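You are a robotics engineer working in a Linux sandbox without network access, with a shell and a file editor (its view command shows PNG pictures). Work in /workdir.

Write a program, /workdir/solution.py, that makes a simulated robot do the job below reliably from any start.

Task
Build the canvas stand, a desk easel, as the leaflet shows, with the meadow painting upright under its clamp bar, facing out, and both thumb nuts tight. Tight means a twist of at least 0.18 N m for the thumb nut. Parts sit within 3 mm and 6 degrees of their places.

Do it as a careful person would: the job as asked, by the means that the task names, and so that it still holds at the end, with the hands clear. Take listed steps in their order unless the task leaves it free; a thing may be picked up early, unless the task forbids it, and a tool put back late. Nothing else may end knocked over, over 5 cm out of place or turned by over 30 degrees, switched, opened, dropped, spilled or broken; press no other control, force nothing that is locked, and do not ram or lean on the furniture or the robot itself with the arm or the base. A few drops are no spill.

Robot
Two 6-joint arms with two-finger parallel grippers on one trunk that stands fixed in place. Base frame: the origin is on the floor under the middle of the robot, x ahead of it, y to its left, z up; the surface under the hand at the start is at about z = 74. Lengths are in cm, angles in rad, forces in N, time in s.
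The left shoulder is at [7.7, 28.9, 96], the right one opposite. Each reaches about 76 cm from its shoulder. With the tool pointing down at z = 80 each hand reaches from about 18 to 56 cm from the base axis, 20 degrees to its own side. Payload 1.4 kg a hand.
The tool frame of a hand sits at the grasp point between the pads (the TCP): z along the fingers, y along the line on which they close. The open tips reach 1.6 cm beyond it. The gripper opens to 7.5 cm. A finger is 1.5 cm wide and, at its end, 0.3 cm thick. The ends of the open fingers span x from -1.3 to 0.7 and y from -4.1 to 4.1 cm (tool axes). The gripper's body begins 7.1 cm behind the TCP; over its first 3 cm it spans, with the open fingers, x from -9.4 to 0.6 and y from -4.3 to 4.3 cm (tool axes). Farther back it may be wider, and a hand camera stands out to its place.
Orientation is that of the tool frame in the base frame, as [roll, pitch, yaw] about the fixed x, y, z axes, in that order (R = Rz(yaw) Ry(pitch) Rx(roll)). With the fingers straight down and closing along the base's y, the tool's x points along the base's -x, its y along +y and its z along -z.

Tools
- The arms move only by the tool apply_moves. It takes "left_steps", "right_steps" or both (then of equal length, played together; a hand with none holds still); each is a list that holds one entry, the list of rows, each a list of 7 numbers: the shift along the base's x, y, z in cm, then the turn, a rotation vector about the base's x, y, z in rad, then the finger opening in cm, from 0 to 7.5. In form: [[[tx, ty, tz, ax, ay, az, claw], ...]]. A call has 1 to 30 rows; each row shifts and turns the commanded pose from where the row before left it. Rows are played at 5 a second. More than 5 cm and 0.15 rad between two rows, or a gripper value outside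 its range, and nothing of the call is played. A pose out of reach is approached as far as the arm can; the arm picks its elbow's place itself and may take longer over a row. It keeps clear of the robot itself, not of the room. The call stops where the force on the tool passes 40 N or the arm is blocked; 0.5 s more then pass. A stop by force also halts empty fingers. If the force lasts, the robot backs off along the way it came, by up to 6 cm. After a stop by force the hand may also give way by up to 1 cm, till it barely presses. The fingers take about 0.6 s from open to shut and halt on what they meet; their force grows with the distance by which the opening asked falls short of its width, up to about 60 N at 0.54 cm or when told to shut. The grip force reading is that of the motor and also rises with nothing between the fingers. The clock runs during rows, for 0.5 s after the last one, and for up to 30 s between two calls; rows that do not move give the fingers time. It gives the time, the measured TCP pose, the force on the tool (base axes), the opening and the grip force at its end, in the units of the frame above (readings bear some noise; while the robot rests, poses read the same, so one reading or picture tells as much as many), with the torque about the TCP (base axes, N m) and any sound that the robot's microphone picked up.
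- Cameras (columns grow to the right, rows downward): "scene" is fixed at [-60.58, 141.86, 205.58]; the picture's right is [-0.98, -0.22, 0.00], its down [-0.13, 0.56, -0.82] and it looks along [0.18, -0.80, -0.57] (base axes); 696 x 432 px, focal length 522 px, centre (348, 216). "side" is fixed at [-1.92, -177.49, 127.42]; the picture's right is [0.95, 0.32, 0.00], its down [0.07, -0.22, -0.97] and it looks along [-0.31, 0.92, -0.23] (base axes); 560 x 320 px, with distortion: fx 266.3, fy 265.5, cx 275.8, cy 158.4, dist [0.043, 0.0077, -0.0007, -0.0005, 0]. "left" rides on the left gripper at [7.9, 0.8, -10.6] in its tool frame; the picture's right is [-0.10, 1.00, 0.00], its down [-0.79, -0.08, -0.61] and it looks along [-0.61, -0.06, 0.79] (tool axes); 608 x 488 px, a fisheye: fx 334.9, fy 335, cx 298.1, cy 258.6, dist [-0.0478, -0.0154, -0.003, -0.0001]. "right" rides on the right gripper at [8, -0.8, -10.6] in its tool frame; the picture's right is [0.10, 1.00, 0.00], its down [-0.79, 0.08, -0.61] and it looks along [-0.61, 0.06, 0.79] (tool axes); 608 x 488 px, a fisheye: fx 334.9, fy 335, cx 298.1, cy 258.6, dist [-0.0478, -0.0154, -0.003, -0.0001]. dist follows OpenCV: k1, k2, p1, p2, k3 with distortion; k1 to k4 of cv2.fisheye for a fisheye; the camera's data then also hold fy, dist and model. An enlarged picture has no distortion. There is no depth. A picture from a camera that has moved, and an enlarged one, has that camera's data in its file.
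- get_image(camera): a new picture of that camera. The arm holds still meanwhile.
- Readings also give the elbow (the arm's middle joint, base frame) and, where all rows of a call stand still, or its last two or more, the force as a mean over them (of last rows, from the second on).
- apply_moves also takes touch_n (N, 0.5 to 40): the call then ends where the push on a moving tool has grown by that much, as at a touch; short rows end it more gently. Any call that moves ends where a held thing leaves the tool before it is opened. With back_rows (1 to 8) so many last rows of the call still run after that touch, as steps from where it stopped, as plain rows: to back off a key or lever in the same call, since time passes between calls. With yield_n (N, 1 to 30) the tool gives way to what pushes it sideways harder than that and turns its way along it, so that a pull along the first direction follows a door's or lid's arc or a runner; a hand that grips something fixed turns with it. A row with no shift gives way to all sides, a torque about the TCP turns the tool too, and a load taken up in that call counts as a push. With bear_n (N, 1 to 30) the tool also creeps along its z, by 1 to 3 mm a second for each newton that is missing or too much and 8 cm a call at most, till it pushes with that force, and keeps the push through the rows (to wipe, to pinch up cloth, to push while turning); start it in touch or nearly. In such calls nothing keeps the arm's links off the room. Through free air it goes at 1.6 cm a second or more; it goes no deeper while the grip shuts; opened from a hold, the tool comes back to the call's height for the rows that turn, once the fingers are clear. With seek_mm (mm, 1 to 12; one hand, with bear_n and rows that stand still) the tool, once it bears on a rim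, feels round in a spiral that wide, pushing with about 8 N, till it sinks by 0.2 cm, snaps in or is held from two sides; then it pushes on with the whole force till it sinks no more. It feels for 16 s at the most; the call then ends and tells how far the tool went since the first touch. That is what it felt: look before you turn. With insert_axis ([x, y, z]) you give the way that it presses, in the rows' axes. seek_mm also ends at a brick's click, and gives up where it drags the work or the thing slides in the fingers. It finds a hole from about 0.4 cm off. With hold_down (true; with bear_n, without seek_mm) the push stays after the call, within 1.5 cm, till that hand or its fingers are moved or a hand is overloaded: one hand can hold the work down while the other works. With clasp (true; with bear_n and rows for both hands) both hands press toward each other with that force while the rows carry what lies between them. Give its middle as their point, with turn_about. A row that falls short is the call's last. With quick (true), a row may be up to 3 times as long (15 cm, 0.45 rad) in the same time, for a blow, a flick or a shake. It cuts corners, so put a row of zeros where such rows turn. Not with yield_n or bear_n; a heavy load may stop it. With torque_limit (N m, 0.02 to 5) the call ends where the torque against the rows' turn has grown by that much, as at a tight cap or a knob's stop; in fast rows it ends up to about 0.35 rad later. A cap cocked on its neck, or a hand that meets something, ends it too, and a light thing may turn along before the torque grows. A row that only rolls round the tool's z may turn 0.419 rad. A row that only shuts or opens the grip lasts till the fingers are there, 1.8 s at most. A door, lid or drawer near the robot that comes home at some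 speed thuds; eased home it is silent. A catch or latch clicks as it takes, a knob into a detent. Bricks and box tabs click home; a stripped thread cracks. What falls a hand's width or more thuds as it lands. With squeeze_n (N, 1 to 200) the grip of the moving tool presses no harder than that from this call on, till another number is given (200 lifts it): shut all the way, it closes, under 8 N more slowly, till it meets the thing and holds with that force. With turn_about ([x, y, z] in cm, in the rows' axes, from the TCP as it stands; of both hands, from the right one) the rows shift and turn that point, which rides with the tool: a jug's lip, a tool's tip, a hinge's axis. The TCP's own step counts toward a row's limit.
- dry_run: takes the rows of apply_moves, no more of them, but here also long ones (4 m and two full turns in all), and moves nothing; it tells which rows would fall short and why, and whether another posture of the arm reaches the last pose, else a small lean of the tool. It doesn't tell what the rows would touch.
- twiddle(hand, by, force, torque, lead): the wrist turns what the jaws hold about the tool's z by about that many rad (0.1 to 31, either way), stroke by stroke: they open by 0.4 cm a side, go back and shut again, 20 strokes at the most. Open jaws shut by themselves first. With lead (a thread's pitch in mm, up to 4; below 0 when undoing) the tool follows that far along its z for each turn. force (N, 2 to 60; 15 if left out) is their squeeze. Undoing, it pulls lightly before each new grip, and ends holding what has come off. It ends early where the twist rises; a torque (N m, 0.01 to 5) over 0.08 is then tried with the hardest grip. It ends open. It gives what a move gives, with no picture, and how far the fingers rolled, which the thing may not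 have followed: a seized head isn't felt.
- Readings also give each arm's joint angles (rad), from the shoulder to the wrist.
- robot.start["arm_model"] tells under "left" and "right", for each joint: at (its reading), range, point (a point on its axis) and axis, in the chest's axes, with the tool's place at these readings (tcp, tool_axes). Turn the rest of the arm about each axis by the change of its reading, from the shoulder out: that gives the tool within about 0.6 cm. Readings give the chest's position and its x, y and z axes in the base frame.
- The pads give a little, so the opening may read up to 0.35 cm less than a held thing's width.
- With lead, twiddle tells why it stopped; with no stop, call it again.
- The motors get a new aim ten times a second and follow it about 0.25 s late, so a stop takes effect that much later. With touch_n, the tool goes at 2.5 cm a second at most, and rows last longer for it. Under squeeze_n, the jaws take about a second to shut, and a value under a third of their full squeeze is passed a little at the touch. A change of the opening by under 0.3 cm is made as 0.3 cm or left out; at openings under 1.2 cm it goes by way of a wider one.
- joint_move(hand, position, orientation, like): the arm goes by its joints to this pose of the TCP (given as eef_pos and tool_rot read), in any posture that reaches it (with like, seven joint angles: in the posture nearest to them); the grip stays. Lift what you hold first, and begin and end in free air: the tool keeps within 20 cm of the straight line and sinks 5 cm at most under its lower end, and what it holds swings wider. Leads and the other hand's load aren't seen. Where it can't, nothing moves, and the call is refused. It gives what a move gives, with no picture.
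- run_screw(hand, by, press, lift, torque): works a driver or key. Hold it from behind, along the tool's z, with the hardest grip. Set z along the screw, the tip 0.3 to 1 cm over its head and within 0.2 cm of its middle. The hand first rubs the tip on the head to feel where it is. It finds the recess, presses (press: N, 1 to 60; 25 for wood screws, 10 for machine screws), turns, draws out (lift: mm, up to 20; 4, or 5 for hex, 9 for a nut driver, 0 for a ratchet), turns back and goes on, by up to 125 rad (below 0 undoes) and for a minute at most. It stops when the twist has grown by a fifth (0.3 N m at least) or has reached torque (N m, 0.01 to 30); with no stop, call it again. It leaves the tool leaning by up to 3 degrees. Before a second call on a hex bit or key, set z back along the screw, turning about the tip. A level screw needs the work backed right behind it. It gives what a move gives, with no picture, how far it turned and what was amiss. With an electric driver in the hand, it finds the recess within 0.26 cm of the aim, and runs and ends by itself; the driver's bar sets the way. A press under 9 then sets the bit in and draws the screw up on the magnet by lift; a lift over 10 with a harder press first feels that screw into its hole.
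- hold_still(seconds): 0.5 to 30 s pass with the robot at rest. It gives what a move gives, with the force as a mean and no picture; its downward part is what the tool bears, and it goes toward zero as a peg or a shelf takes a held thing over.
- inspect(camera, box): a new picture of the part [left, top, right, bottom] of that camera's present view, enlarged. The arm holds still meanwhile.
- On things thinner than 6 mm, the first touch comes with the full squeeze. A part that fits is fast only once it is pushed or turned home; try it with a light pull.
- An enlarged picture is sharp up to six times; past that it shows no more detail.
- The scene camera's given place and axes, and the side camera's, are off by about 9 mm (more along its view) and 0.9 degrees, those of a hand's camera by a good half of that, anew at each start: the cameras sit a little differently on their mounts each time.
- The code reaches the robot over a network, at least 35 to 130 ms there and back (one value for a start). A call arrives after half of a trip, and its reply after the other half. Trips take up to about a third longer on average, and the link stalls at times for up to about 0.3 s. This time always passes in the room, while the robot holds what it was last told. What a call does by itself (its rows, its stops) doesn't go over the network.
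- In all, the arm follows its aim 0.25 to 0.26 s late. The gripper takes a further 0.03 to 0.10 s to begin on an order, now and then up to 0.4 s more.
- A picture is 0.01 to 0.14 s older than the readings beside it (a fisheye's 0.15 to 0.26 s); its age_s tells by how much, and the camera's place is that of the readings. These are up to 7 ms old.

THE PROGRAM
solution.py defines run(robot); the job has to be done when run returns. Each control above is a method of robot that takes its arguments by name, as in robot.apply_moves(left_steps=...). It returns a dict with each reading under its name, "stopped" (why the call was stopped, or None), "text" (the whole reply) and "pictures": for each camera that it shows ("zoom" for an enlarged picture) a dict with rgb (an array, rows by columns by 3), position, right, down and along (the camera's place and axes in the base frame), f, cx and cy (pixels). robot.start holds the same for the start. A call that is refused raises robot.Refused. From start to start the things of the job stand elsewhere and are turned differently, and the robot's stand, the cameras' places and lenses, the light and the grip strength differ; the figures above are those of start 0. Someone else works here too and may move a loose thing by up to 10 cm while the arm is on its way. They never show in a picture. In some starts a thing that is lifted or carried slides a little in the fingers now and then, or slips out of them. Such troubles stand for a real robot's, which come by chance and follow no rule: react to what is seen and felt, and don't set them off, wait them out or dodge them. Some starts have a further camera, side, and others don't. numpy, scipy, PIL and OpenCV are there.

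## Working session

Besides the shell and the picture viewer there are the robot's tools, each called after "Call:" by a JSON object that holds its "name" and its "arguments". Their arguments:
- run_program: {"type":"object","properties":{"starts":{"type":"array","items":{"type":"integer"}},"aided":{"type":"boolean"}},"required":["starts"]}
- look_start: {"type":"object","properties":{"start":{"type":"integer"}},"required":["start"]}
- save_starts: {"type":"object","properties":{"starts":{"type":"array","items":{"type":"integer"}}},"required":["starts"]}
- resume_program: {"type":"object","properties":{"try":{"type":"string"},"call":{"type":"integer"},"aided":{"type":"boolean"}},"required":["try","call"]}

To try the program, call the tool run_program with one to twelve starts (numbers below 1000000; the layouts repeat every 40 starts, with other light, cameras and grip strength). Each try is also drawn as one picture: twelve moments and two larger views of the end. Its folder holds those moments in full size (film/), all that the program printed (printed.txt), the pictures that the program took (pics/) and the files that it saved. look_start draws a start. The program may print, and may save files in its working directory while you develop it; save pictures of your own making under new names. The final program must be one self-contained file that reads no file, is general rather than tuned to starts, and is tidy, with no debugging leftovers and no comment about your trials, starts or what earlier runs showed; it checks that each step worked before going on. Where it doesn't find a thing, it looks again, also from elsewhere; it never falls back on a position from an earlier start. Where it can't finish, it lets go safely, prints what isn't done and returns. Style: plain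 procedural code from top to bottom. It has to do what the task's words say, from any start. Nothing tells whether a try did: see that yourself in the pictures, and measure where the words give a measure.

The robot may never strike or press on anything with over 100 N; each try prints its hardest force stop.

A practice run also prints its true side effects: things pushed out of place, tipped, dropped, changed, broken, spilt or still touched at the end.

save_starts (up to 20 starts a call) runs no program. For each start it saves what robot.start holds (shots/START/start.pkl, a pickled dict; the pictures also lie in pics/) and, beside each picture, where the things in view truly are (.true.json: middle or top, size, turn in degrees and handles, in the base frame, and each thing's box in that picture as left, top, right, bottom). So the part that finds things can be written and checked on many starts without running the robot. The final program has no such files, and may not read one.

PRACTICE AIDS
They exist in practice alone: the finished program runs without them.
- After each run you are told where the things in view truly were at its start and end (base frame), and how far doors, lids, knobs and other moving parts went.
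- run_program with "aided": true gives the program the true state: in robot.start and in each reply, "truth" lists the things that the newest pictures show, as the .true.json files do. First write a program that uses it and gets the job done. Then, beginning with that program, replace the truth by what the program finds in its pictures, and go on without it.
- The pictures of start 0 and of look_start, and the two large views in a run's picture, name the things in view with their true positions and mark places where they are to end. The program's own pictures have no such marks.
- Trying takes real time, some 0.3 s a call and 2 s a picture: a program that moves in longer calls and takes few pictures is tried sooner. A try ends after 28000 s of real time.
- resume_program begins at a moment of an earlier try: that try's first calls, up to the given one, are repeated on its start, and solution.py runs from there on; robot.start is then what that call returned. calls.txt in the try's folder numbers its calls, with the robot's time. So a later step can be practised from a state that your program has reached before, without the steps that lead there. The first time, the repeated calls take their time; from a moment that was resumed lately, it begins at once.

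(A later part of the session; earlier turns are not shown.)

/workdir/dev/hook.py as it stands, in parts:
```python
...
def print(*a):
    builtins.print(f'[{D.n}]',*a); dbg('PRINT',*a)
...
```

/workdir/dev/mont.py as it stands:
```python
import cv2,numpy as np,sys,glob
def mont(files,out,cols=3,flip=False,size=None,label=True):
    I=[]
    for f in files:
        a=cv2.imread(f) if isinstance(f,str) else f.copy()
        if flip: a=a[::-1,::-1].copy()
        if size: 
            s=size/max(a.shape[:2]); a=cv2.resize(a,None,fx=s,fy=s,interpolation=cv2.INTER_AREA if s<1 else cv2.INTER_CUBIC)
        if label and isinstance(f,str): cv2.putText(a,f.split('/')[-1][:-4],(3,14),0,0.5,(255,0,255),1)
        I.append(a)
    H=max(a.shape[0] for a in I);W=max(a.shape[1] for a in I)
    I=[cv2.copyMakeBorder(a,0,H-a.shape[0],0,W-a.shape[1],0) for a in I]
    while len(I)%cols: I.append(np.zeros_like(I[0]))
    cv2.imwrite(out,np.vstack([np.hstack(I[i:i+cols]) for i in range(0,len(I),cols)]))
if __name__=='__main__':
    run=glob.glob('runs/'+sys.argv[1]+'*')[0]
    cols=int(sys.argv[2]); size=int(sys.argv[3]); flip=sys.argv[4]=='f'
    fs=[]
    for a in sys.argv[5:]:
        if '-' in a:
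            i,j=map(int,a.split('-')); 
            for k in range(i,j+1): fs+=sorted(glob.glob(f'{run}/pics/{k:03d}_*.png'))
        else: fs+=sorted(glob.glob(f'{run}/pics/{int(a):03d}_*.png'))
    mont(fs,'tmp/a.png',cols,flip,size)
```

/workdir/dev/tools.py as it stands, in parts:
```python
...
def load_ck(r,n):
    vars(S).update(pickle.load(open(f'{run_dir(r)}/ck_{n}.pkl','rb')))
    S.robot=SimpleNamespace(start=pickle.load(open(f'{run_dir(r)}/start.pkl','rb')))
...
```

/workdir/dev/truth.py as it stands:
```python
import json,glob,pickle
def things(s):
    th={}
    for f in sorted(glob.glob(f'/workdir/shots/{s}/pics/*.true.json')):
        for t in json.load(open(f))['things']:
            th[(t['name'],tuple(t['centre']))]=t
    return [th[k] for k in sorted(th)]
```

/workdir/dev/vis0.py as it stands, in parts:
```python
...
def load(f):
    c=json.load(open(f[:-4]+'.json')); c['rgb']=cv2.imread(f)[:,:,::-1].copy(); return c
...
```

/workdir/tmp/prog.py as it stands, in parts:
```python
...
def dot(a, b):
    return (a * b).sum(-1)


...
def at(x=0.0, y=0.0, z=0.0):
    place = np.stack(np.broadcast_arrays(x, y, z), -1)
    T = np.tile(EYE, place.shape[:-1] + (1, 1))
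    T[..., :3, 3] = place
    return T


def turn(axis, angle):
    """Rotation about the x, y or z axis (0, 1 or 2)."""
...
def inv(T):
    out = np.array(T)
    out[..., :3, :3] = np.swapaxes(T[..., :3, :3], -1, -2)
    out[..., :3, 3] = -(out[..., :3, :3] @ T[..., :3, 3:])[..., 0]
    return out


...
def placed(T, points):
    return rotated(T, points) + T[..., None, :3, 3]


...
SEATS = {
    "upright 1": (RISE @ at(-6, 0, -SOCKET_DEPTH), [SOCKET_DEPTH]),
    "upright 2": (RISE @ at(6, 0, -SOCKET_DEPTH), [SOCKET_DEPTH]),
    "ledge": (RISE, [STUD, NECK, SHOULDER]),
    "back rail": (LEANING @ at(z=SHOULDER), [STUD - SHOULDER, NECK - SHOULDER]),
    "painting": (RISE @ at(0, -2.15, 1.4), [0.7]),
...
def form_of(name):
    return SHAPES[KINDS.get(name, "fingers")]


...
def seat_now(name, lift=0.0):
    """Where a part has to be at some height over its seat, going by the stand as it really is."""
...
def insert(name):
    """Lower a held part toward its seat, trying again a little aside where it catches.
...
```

View /workdir/runs/041_start166/film.png

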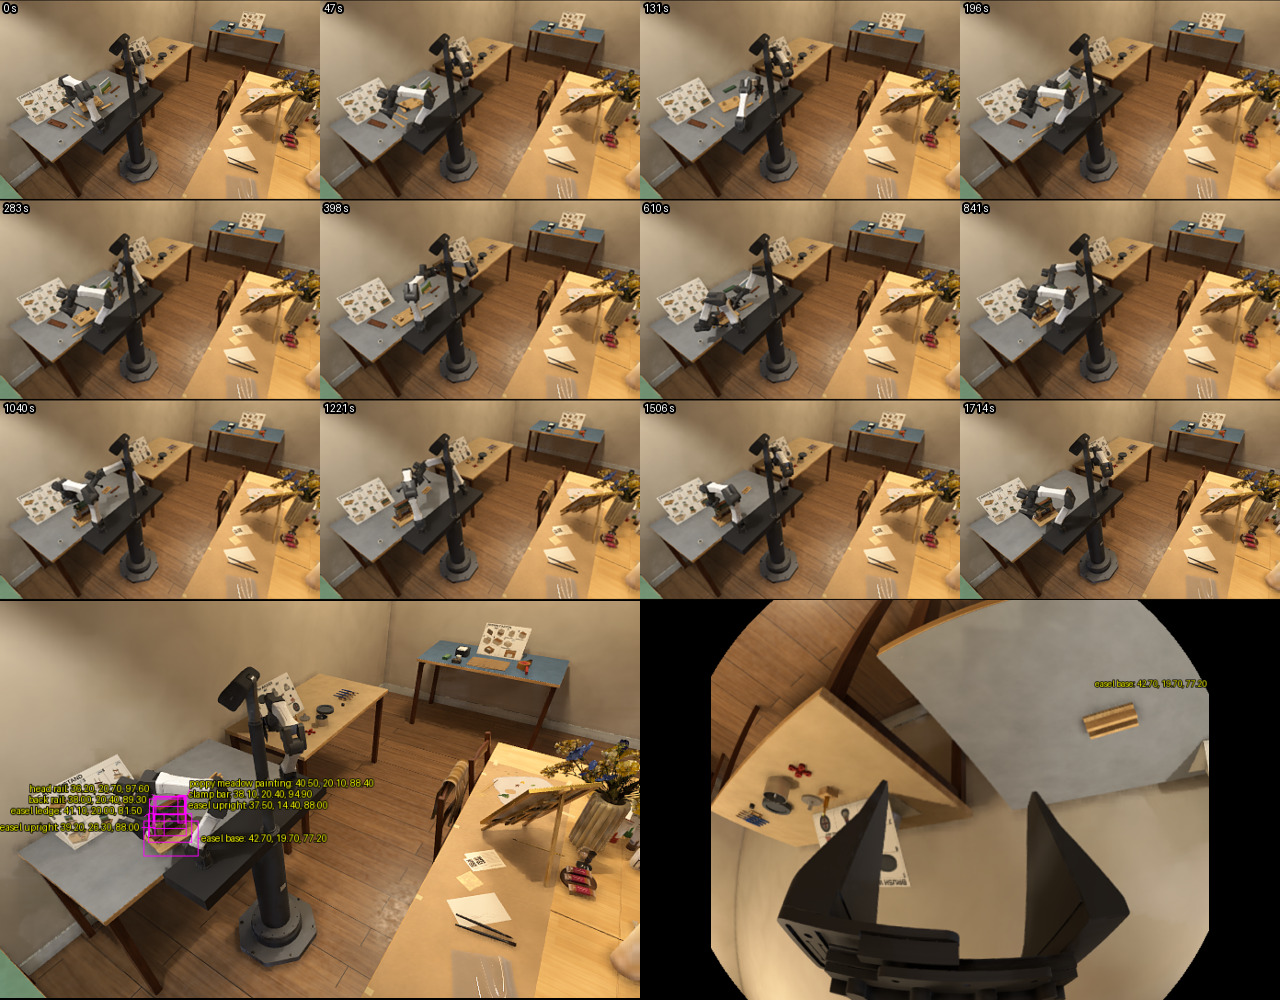

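```bash
cd /workdir; cat > tmp/tq2.py <<'EOF'
import sys,pickle,re; sys.path.insert(0,'/workdir/dev')
from tools import *
for r in sorted(glob.glob('/workdir/runs/038*')):
    log=pickle.load(open(r+'/log.pkl','rb')); load_ck(r.split('/')[-1],log[-1][0]); ax=seat_now('nut 1')[:3,2]
    free=[];back=[]
    for n,name,kw,rep in log:
        if kw.get('quick'):
            h='left' if 'left_steps' in kw else 'right'; t=float(dot(np.array(rep[h+'_wrist_torque']),ax))
            if 'torque_limit' in kw and not rep['stopped']: free.append(t)
            elif 'torque_limit' not in kw: back.append(t)
    print(r[-3:],h,'free n=%d mean %.3f sd %.3f max %.2f'%(len(free),np.mean(free),np.std(free),max(free)),' open hand, way back mean %.3f sd %.3f'%(np.mean(back),np.std(back)))
EOF
python3 tmp/tq2.py; python3 - <<'EOF'
import cv2,glob,numpy as np
ims=[cv2.imread(f)[::-1,::-1] for f in sorted(glob.glob('/workdir/runs/041_start166/pics/*.png'))[-14:]]
names=sorted(glob.glob('/workdir/runs/041_start166/pics/*.png'))[-14:]
sel=[(cv2.resize(i,(456,366)),n[-14:]) for i,n in zip(ims,names)][-12:]
for i,n in sel: cv2.putText(i,n,(2,14),0,0.5,(0,255,0),1)
cv2.imwrite('/workdir/tmp/a.png',np.vstack([np.hstack([s[0] for s in sel[k:k+4]]) for k in (0,4,8)]))
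EOF
```

```text
109 right free n=31 mean 0.043 sd 0.022 max 0.08  open hand, way back mean -0.019 sd 0.023
111 left free n=18 mean 0.049 sd 0.019 max 0.09  open hand, way back mean -0.019 sd 0.014
113 right free n=19 mean 0.054 sd 0.031 max 0.14  open hand, way back mean -0.016 sd 0.018
114 left free n=18 mean 0.048 sd 0.013 max 0.07  open hand, way back mean -0.025 sd 0.018
115 right free n=9 mean 0.048 sd 0.027 max 0.10  open hand, way back mean -0.023 sd 0.017
118 right free n=34 mean 0.048 sd 0.020 max 0.09  open hand, way back mean -0.017 sd 0.021
119 right free n=30 mean 0.047 sd 0.021 max 0.10  open hand, way back mean -0.015 sd 0.025
121 right free n=18 mean 0.041 sd 0.017 max 0.07  open hand, way back mean -0.019 sd 0.024
123 right free n=18 mean 0.048 sd 0.035 max 0.15  open hand, way back mean -0.021 sd 0.017
138 left free n=18 mean 0.039 sd 0.023 max 0.08  open hand, way back mean -0.015 sd 0.016
```

View /workdir/tmp/a.png

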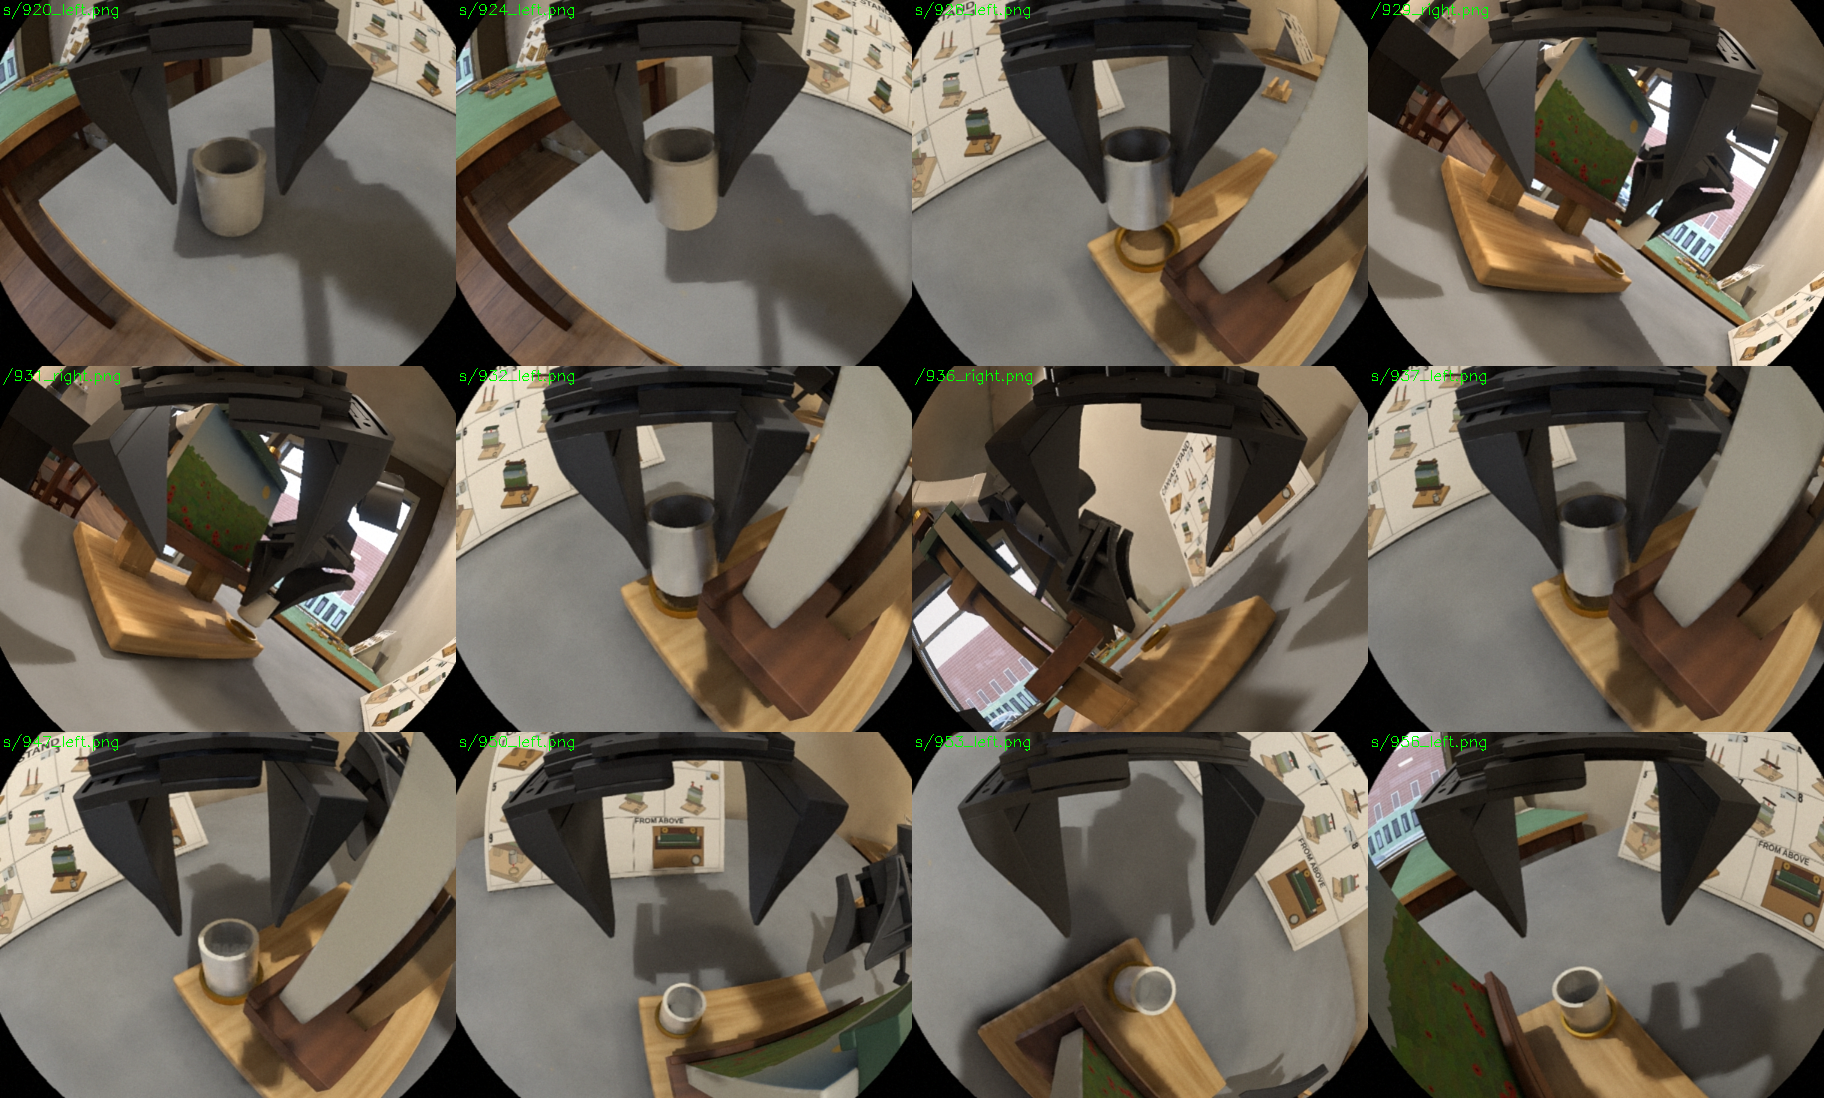

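```bash
cd /workdir; python3 - <<'EOF'
import cv2,glob,numpy as np
names=sorted(glob.glob('/workdir/runs/041_start166/pics/*.png'))[-19:-13]
sel=[(cv2.imread(n)[::-1,::-1].copy(),n[-14:]) for n in names]
for i,n in sel: cv2.putText(i,n,(2,14),0,0.5,(0,255,0),1)
cv2.imwrite('/workdir/tmp/a.png',np.vstack([np.hstack([cv2.resize(s[0],(608,488)) for s in sel[k:k+3]]) for k in (0,3)]))
EOF
cat > tmp/end41.py <<'EOF'
import sys; sys.path.insert(0,'/workdir/dev')
from tools import *
# base(x,y,yaw); up,up,ledge,back,clamp,head,painting,cup,nuts as printed
E={160:[(40.5,-13.7,113),(38.8,-20.9,88.0),(34.1,-10.0,88.0),(39.0,-14.4,81.5),(36.1,-15.6,89.3),(36.2,-15.6,94.9),(34.4,-16.4,97.6),(38.4,-14.5,88.4),(42.7,-4.6,78.3),(36.6,-21.9,98.9),(31.9,-11.0,98.9)],
163:[(38.5,-20.5,104),(35.6,-27.3,88.0),(32.7,-15.8,88.0),(36.8,-20.9,81.5),(33.8,-21.6,89.3),(33.9,-21.6,94.9),(32.0,-22.0,97.6),(36.2,-21.0,88.4),(42.2,-11.9,78.3),(30.5,-16.3,98.9),(33.3,-27.9,98.9)],
166:[(42.7,19.7,82),(37.5,14.4,88.0),(39.2,26.3,88.0),(41.1,20.0,81.5),(38.0,20.4,89.3),(38.1,20.4,94.9),(36.2,20.7,97.6),(40.5,20.1,88.4),(49.4,26.4,78.3),(36.8,26.6,98.9)],
169:[(49.5,-20.7,112),(43.1,-16.9,88.0),(47.6,-27.9,88.0),(47.9,-21.4,81.5),(45.1,-22.6,89.3),(45.2,-22.5,94.9),(43.3,-23.3,97.6),(47.4,-21.6,88.4),(51.9,-11.6,78.3),(40.9,-17.8,98.9),(45.5,-28.8,98.9)],
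172:[(35.6,-9.1,116),(34.2,-16.4,88.0),(29.0,-5.7,88.0),(34.1,-9.9,81.5),(31.3,-11.2,89.3),(31.4,-11.2,94.9),(29.7,-12.0,97.6),(33.5,-10.1,88.4),(37.5,0.1,78.3),(32.1,-17.4,98.9),(26.9,-6.8,98.9)],
175:[(47.5,-29.8,95),(43.5,-36.1,88.0),(42.6,-24.2,88.0),(45.8,-30.0,81.5),(42.7,-30.2,89.3),(42.8,-30.2,94.9),(40.9,-30.3,97.6),(45.2,-29.8,88.4),(52.6,-21.9,78.3),(41.2,-36.3,98.9),(40.2,-24.4,98.9)],
178:[(46.1,28.4,68),(39.7,24.5,88.0),(44.2,35.6,88.0),(44.5,29.0,81.5),(41.7,30.2,89.3),(41.7,30.1,94.9),(40.0,31.0,97.6),(44.0,29.3,88.4),(54.2,33.2,78.3),(37.5,25.4,98.9),(42.0,36.5,98.9)],
181:[(40.2,12.9,83),(35.0,7.5,88.0),(36.5,19.3,88.0),(38.5,13.1,81.5),(35.4,13.5,89.3),(35.5,13.4,94.9),(33.6,13.7,97.6),(37.9,13.3,88.4),(46.8,19.6,78.3),(34.2,19.7,98.9),(32.7,7.8,98.9)],
184:[(44.2,-11.9,115),(42.7,-19.2,88.0),(37.7,-8.4,88.0),(42.7,-12.7,81.5),(39.9,-13.9,89.3),(40.0,-13.9,94.9),(38.2,-14.7,97.6),(42.2,-12.9,88.4),(46.2,-2.8,78.3),(40.6,-20.2,98.9),(35.6,-9.4,98.9)],
187:[(44.5,-27.5,85),(39.5,-33.0,88.0),(40.6,-21.1,88.0),(42.8,-27.3,81.5),(39.7,-27.0,89.3),(39.8,-27.0,94.9),(37.9,-26.8,97.6),(42.2,-27.3,88.4),(50.9,-20.6,78.3),(38.3,-20.9,98.9),(37.2,-32.8,98.9)]}
N=['up','up','ledge','back','clamp','head','paint','cup','nut','nut']
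for s,e in E.items():
    B=at(*e[0][:2],74)@turn(2,np.radians(e[0][2])); P=placed(inv(B),np.array(e[1:]))
    print(s,' '.join(f'{n}({p[0]:.1f},{p[1]:.1f})' for n,p in zip(N,P)))
for nm in SEATS: print(nm,placed(SEATS[nm][0],form_of(nm).middle[None])[0].round(2))
EOF
python3 tmp/end41.py
```

```text
160 up(-6.0,4.4) up(5.9,4.4) ledge(-0.1,1.7) back(-0.0,4.8) clamp(-0.1,4.7) head(-0.1,6.7) paint(0.1,2.2) cup(7.5,-5.6) nut(-6.0,6.8) nut(5.8,6.9)
163 up(-5.9,4.5) up(6.0,4.5) ledge(0.0,1.7) back(0.1,4.8) clamp(0.0,4.7) head(0.1,6.7) paint(0.1,2.4) cup(7.4,-5.7) nut(6.0,6.7) nut(-5.9,6.8)
166 up(-6.0,4.4) up(6.0,4.4) ledge(0.1,1.6) back(0.0,4.8) clamp(0.1,4.7) head(0.1,6.6) paint(0.1,2.2) cup(7.6,-5.7) nut(6.0,6.8)
169 up(5.9,4.5) up(-6.0,4.5) ledge(-0.0,1.7) back(-0.1,4.8) clamp(-0.1,4.7) head(-0.1,6.7) paint(-0.0,2.3) cup(7.5,-5.6) nut(5.9,6.9) nut(-6.0,6.7)
172 up(-5.9,4.5) up(5.9,4.4) ledge(-0.1,1.7) back(-0.0,4.8) clamp(-0.0,4.7) head(-0.0,6.6) paint(0.0,2.3) cup(7.4,-5.7) nut(-5.9,6.8) nut(5.9,6.8)
175 up(-5.9,4.5) up(6.0,4.4) ledge(-0.1,1.7) back(0.0,4.8) clamp(0.0,4.7) head(0.1,6.6) paint(0.2,2.3) cup(7.4,-5.8) nut(-5.9,6.8) nut(6.0,6.8)
178 up(-6.0,4.5) up(6.0,4.5) ledge(-0.0,1.7) back(0.0,4.8) clamp(-0.1,4.7) head(0.1,6.6) paint(0.0,2.3) cup(7.5,-5.7) nut(-6.0,6.8) nut(6.0,6.8)
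181 up(-6.0,4.5) up(5.9,4.5) ledge(-0.0,1.7) back(0.0,4.8) clamp(-0.1,4.7) head(-0.0,6.6) paint(0.1,2.3) cup(7.5,-5.7) nut(6.0,6.8) nut(-6.0,6.8)
184 up(-6.0,4.4) up(5.9,4.4) ledge(-0.1,1.7) back(0.0,4.7) clamp(-0.0,4.7) head(-0.0,6.6) paint(-0.1,2.2) cup(7.4,-5.7) nut(-6.0,6.8) nut(5.9,6.7)
187 up(-5.9,4.5) up(6.0,4.4) ledge(0.1,1.7) back(0.1,4.8) clamp(0.1,4.7) head(0.1,6.6) paint(-0.0,2.3) cup(7.4,-5.8) nut(6.0,6.8) nut(-5.9,6.8)
upright 1 [-6.    4.06 13.92]
upright 2 [ 6.    4.06 13.92]
ledge [0.   1.6  7.45]
back rail [ 0.    4.67 15.29]
painting [ 0.    1.95 14.35]
clamp bar [ 0.    4.63 20.92]
head rail [ 0.    6.41 23.51]
nut 1 [-6.    6.67 24.78]
nut 2 [ 6.    6.67 24.78]
cup [ 7.5  -5.68  4.25]
```

View /workdir/tmp/a.png

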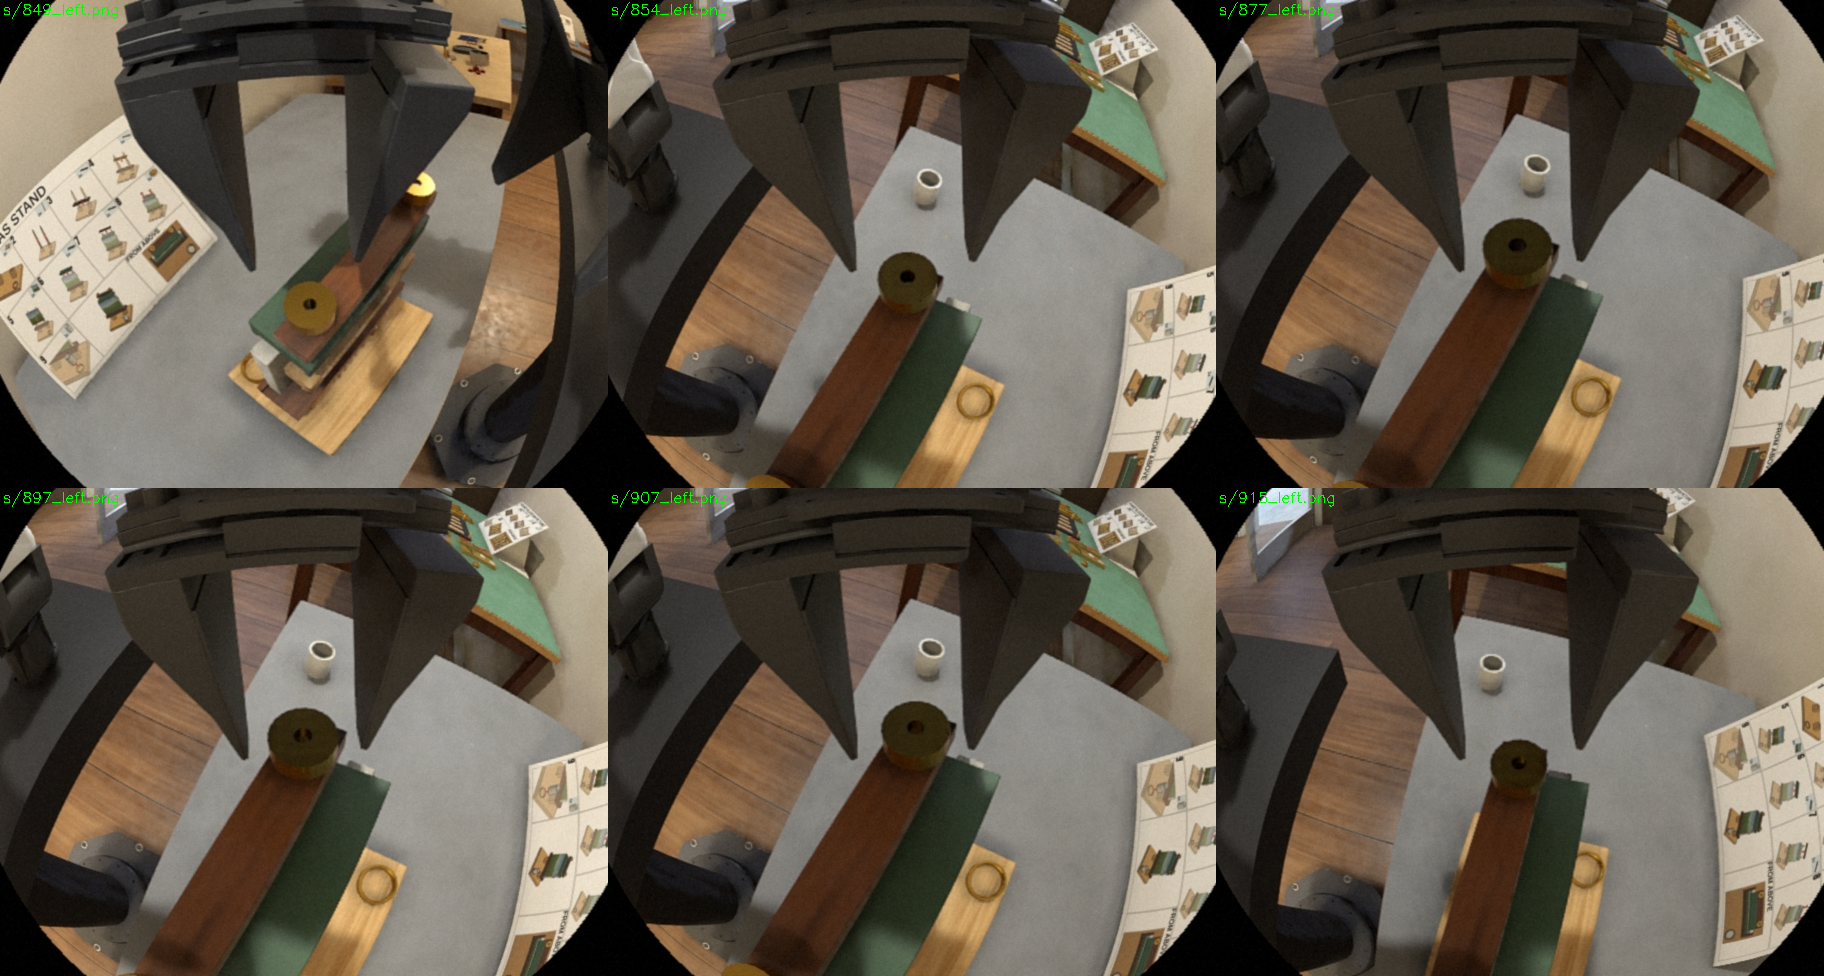

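```bash
cd /workdir && cmp solution.py runs/041_start160/solution.py && echo SAME && wc -l solution.py && python3 -m py_compile solution.py && echo COMPILES && grep -nE "open\(|pickle|np\.load|imread|imwrite|truth|dbg|debug|TODO|np\.save" solution.py | head -20; ls runs | tail -12; head -40 solution.py
```

```text
SAME
2540 solution.py
COMPILES
039_start115
040_start115
041_start160
041_start163
041_start166
041_start169
041_start172
041_start175
041_start178
041_start181
041_start184
041_start187
"""Build the canvas stand with the meadow painting in it.

The hand cameras find the parts by fitting their shapes to the pictures; the same fits calibrate
both arms.  A small planner picks arms, grasps and paths.  Every step is checked by sight or feel.
Lengths are in cm, angles in rad, forces in N; poses are 4 x 4 matrices and may come in stacks.
"""
from contextlib import suppress
from copy import deepcopy
from itertools import product
from types import SimpleNamespace

import cv2
import numpy as np
from scipy.sparse.csgraph import dijkstra
from scipy.spatial.transform import Rotation

PI = np.pi
EYE = np.eye(4)
HANDS = ("left", "right")
OTHER = {"left": "right", "right": "left"}
SIDE = {"left": 1, "right": -1}
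TABLE_Z = 74.0

S = SimpleNamespace()  # everything the program knows; filled by begin()


class Trouble(Exception):
    """A step did not work out; the text says what went wrong."""


# ------------------------------------------------------------------------------------ geometry

def length(v):
    return np.sqrt((np.asarray(v) ** 2).sum(-1))


def unit(v):
    return np.asarray(v) / (length(v)[..., None] + 1e-12)
```

```bash
cd /workdir && for d in runs/041_*; do echo "== $d"; ls $d | tr '\n' ' '; echo; tail -n 25 $d/printed.txt; done
```

```text
== runs/041_start160
calls.txt film film.png pics printed.txt solution.py 
Setback: the clamp bar left the fingers.
The nut 1 is tightened to about 0.33 N m.
Setback: the nut 2 left the fingers.
The nut 2 is tightened to about 0.36 N m.
The stand is built.
== runs/041_start163
calls.txt film film.png pics printed.txt solution.py 
The nut 1 is tightened to about 0.30 N m.
The nut 2 is tightened to about 0.31 N m.
The stand is built.
== runs/041_start166
calls.txt film film.png pics printed.txt solution.py 
Setback: the base is not where it was.
Setback: no free way was found for the left hand.
Setback: no free way was found for the left hand.
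Setback: no free way was found for the left hand.
The nut 1 is tightened to about 0.35 N m.
The nut 2 is tightened to about 0.39 N m.
The stand is built.
== runs/041_start169
calls.txt film film.png pics printed.txt solution.py 
Setback: the ledge left the fingers.
Setback: the ledge left the fingers.
The nut 1 is tightened to about 0.33 N m.
The nut 2 is tightened to about 0.33 N m.
The stand is built.
== runs/041_start172
calls.txt film film.png pics printed.txt solution.py 
The nut 1 is tightened to about 0.32 N m.
The nut 2 is tightened to about 0.33 N m.
The stand is built.
== runs/041_start175
calls.txt film film.png pics printed.txt solution.py 
The nut 1 is tightened to about 0.37 N m.
The nut 2 is tightened to about 0.33 N m.
The stand is built.
== runs/041_start178
calls.txt film film.png pics printed.txt solution.py 
Setback: the upright 1 does not go onto its place.
Setback: the left hand cannot reach there.
Setback: the clamp bar is not where it was.
The nut 1 is tightened to about 0.38 N m.
The nut 2 is tightened to about 0.39 N m.
The stand is built.
== runs/041_start181
calls.txt film film.png pics printed.txt solution.py 
Setback: the nut 2 left the fingers.
Setback: no free way was found for the left hand.
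Setback: the painting is not on its place.
The nut 1 is tightened to about 0.33 N m.
The nut 2 is tightened to about 0.34 N m.
The stand is built.
== runs/041_start184
calls.txt film film.png pics printed.txt solution.py 
Setback: no free way was found for the right hand.
Setback: the base left the fingers.
Setback: the base left the fingers.
The nut 1 is tightened to about 0.38 N m.
Setback: the nut 2 left the fingers.
The nut 2 is tightened to about 0.34 N m.
The stand is built.
== runs/041_start187
calls.txt film film.png pics printed.txt solution.py 
The nut 1 is tightened to about 0.34 N m.
The nut 2 is tightened to about 0.38 N m.
The stand is built.
```

View /workdir/runs/041_start187/film.png

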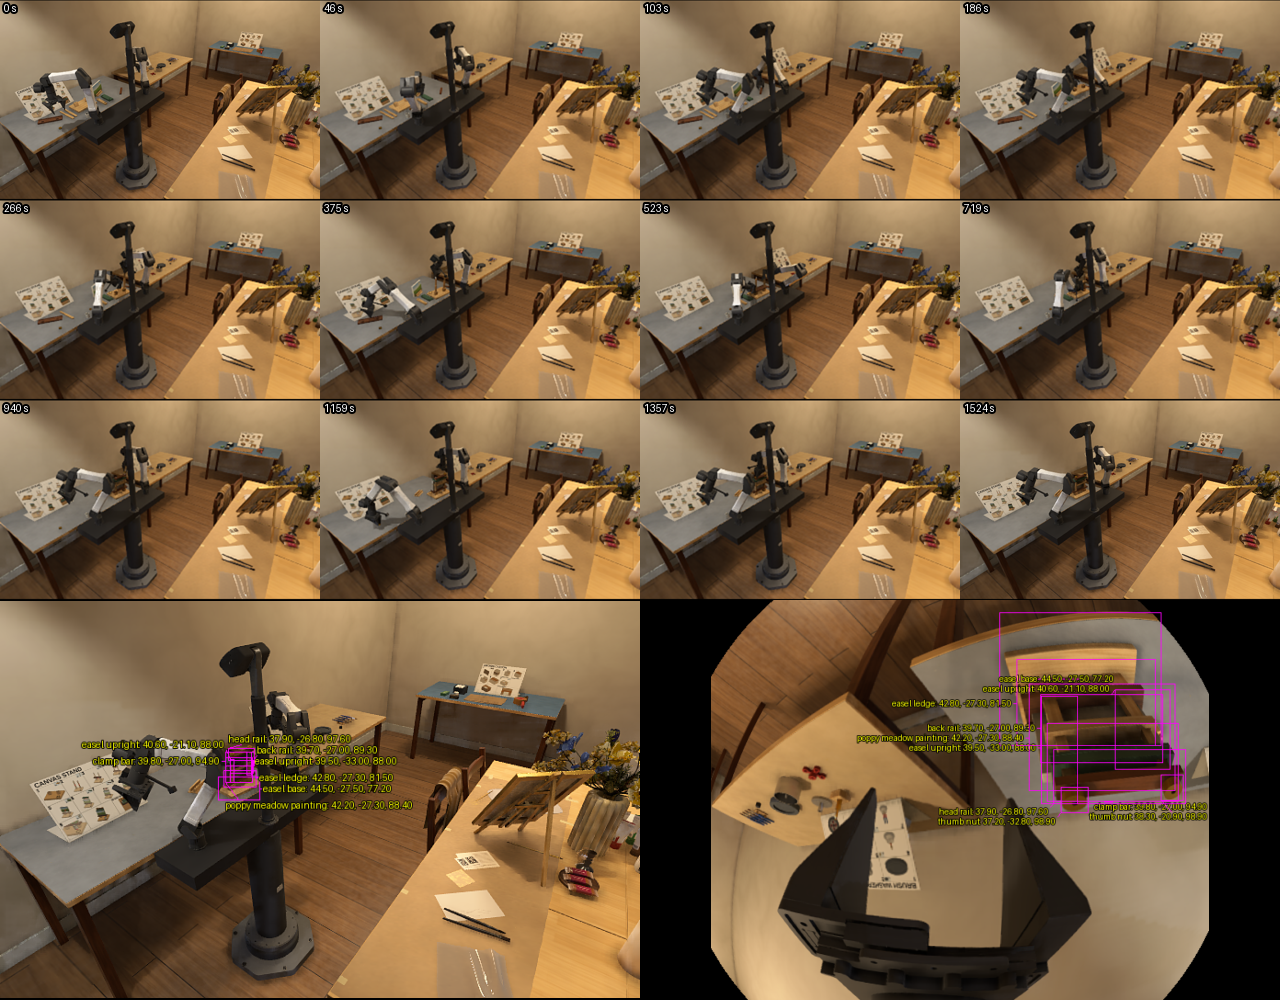

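```bash
cd /workdir && ls; ls dev src; ls runs/041_start187/film; grep -n "def seat\|SEAT\|LEAN\|TILT" solution.py | head -40
```

```text
__pycache__
dev
pics
runs
shots
solution.py
src
src_032
src_036
src_041
start0
tmp
dev:
base.py
build.sh
bundle.py
c1.py
c2.py
crop.py
cropov.py
f1.py
f2.py
fin.py
final.sh
fl.sh
hook.py
kin.py
lg.sh
m1.py
m2.py
m3.py
m4.py
m5.py
m6.py
mkck.py
mont.py
old_probe.py
ov.py
replay.py
simall.sh
simplan.py
surv.py
survall.sh
t1.py
t2.py
t3.py
t4.py
tools.py
trace.py
truth.py
vis0.py
x_collect.py
x_drag.py
x_go.py

src:
1_geometry.py
2_shapes.py
3_arms.py
4_estimate.py
5_vision.py
6_planning.py
6b_grips.py
7_motion.py
8_steps.py
8b_mount.py
8c_screw.py
9_main.py
00_0s.png
01_46s.png
02_103s.png
03_186s.png
04_266s.png
05_375s.png
06_523s.png
07_719s.png
08_940s.png
09_1159s.png
10_1357s.png
11_1524s.png
249:LEAN = np.radians(10)
250:RISE = at(0, 2.7, 6.2) @ turn(0, -LEAN)  # midway between the socket mouths, z along the uprights
321:LEANING = RISE @ PIVOT @ turn(0, -0.033) @ inv(PIVOT)  # the uprights sink back as far as their sockets allow
323:SEATS = {
327:    "back rail": (LEANING @ at(z=SHOULDER), [STUD - SHOULDER, NECK - SHOULDER]),
329:    "clamp bar": (LEANING @ at(z=PAINTING_TOP), [STUD - PAINTING_TOP, NECK - PAINTING_TOP]),
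330:    "head rail": (LEANING @ at(z=NECK), [STUD - NECK]),
331:    "nut 1": (LEANING @ at(-6, 0, NECK + 1.2), [STUD - NECK - 1.2]),
332:    "nut 2": (LEANING @ at(6, 0, NECK + 1.2), [STUD - NECK - 1.2]),
971:        in_view = shown_share(pic, name) > (0.7 if form.reach < 4 else 0.3 * (name in SEATS))
1025:    earlier = list(SEATS)[:list(SEATS).index(name)] if name in SEATS else []
1026:    return [(form_of("base"), site)] + [(form_of(part), site @ SEATS[part][0]) for part in earlier]
1281:def seat_path(name):
1283:    entry = SEATS[name][1][0]
1289:def seat_cost(hand, name, base, world, grips):
1291:    path = (base @ SEATS[name][0] @ seat_path(name))[:, None, None] @ form_of(name).twins[:, None] @ grips.pose
1514:    lying = [name for name in ("base", *SEATS) if name in S.things and S.things[name].parent == "table"]
1990:    return [name for name in SEATS if name != "painting" and name in S.things and S.things[name].parent == "table"]
2021:        for name in SEATS:
2035:    gone = list(SEATS)[:list(SEATS).index(name) + 1]
2042:        for name in SEATS:
2079:    for name in SEATS:
2084:        for name in ("base", *SEATS):
2110:    seat = SEATS[name][0] @ at(z=lift)
2112:        return "base", where("base") @ LEANING @ inv(RISE) @ seat, ROCKING
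2154:def seat_now(name, lift=0.0):
2156:    base, seat = where("base"), SEATS[name][0] @ at(z=lift)
2233:    hand, level, gates, resistance = holder(name), height_of(name), SEATS[name][1], 0
2272:        travel(hand, reach(hand, tool_for(name, where("base") @ SEATS[name][0] @ seat_path(name)[-1]))[0])
2295:    off, gates = misfit(name), SEATS[name][1]
2321:        if off[:, 2].max() < min(SEATS[name][1][-1] - 1.2, 2.5) and length(off[:, :2]).max() < 1.5:
2329:    hand, entry = holder(name), SEATS[name][1][0]
2528:        for name in SEATS:
2539:    missing = [name for name in SEATS if name not in done]
```

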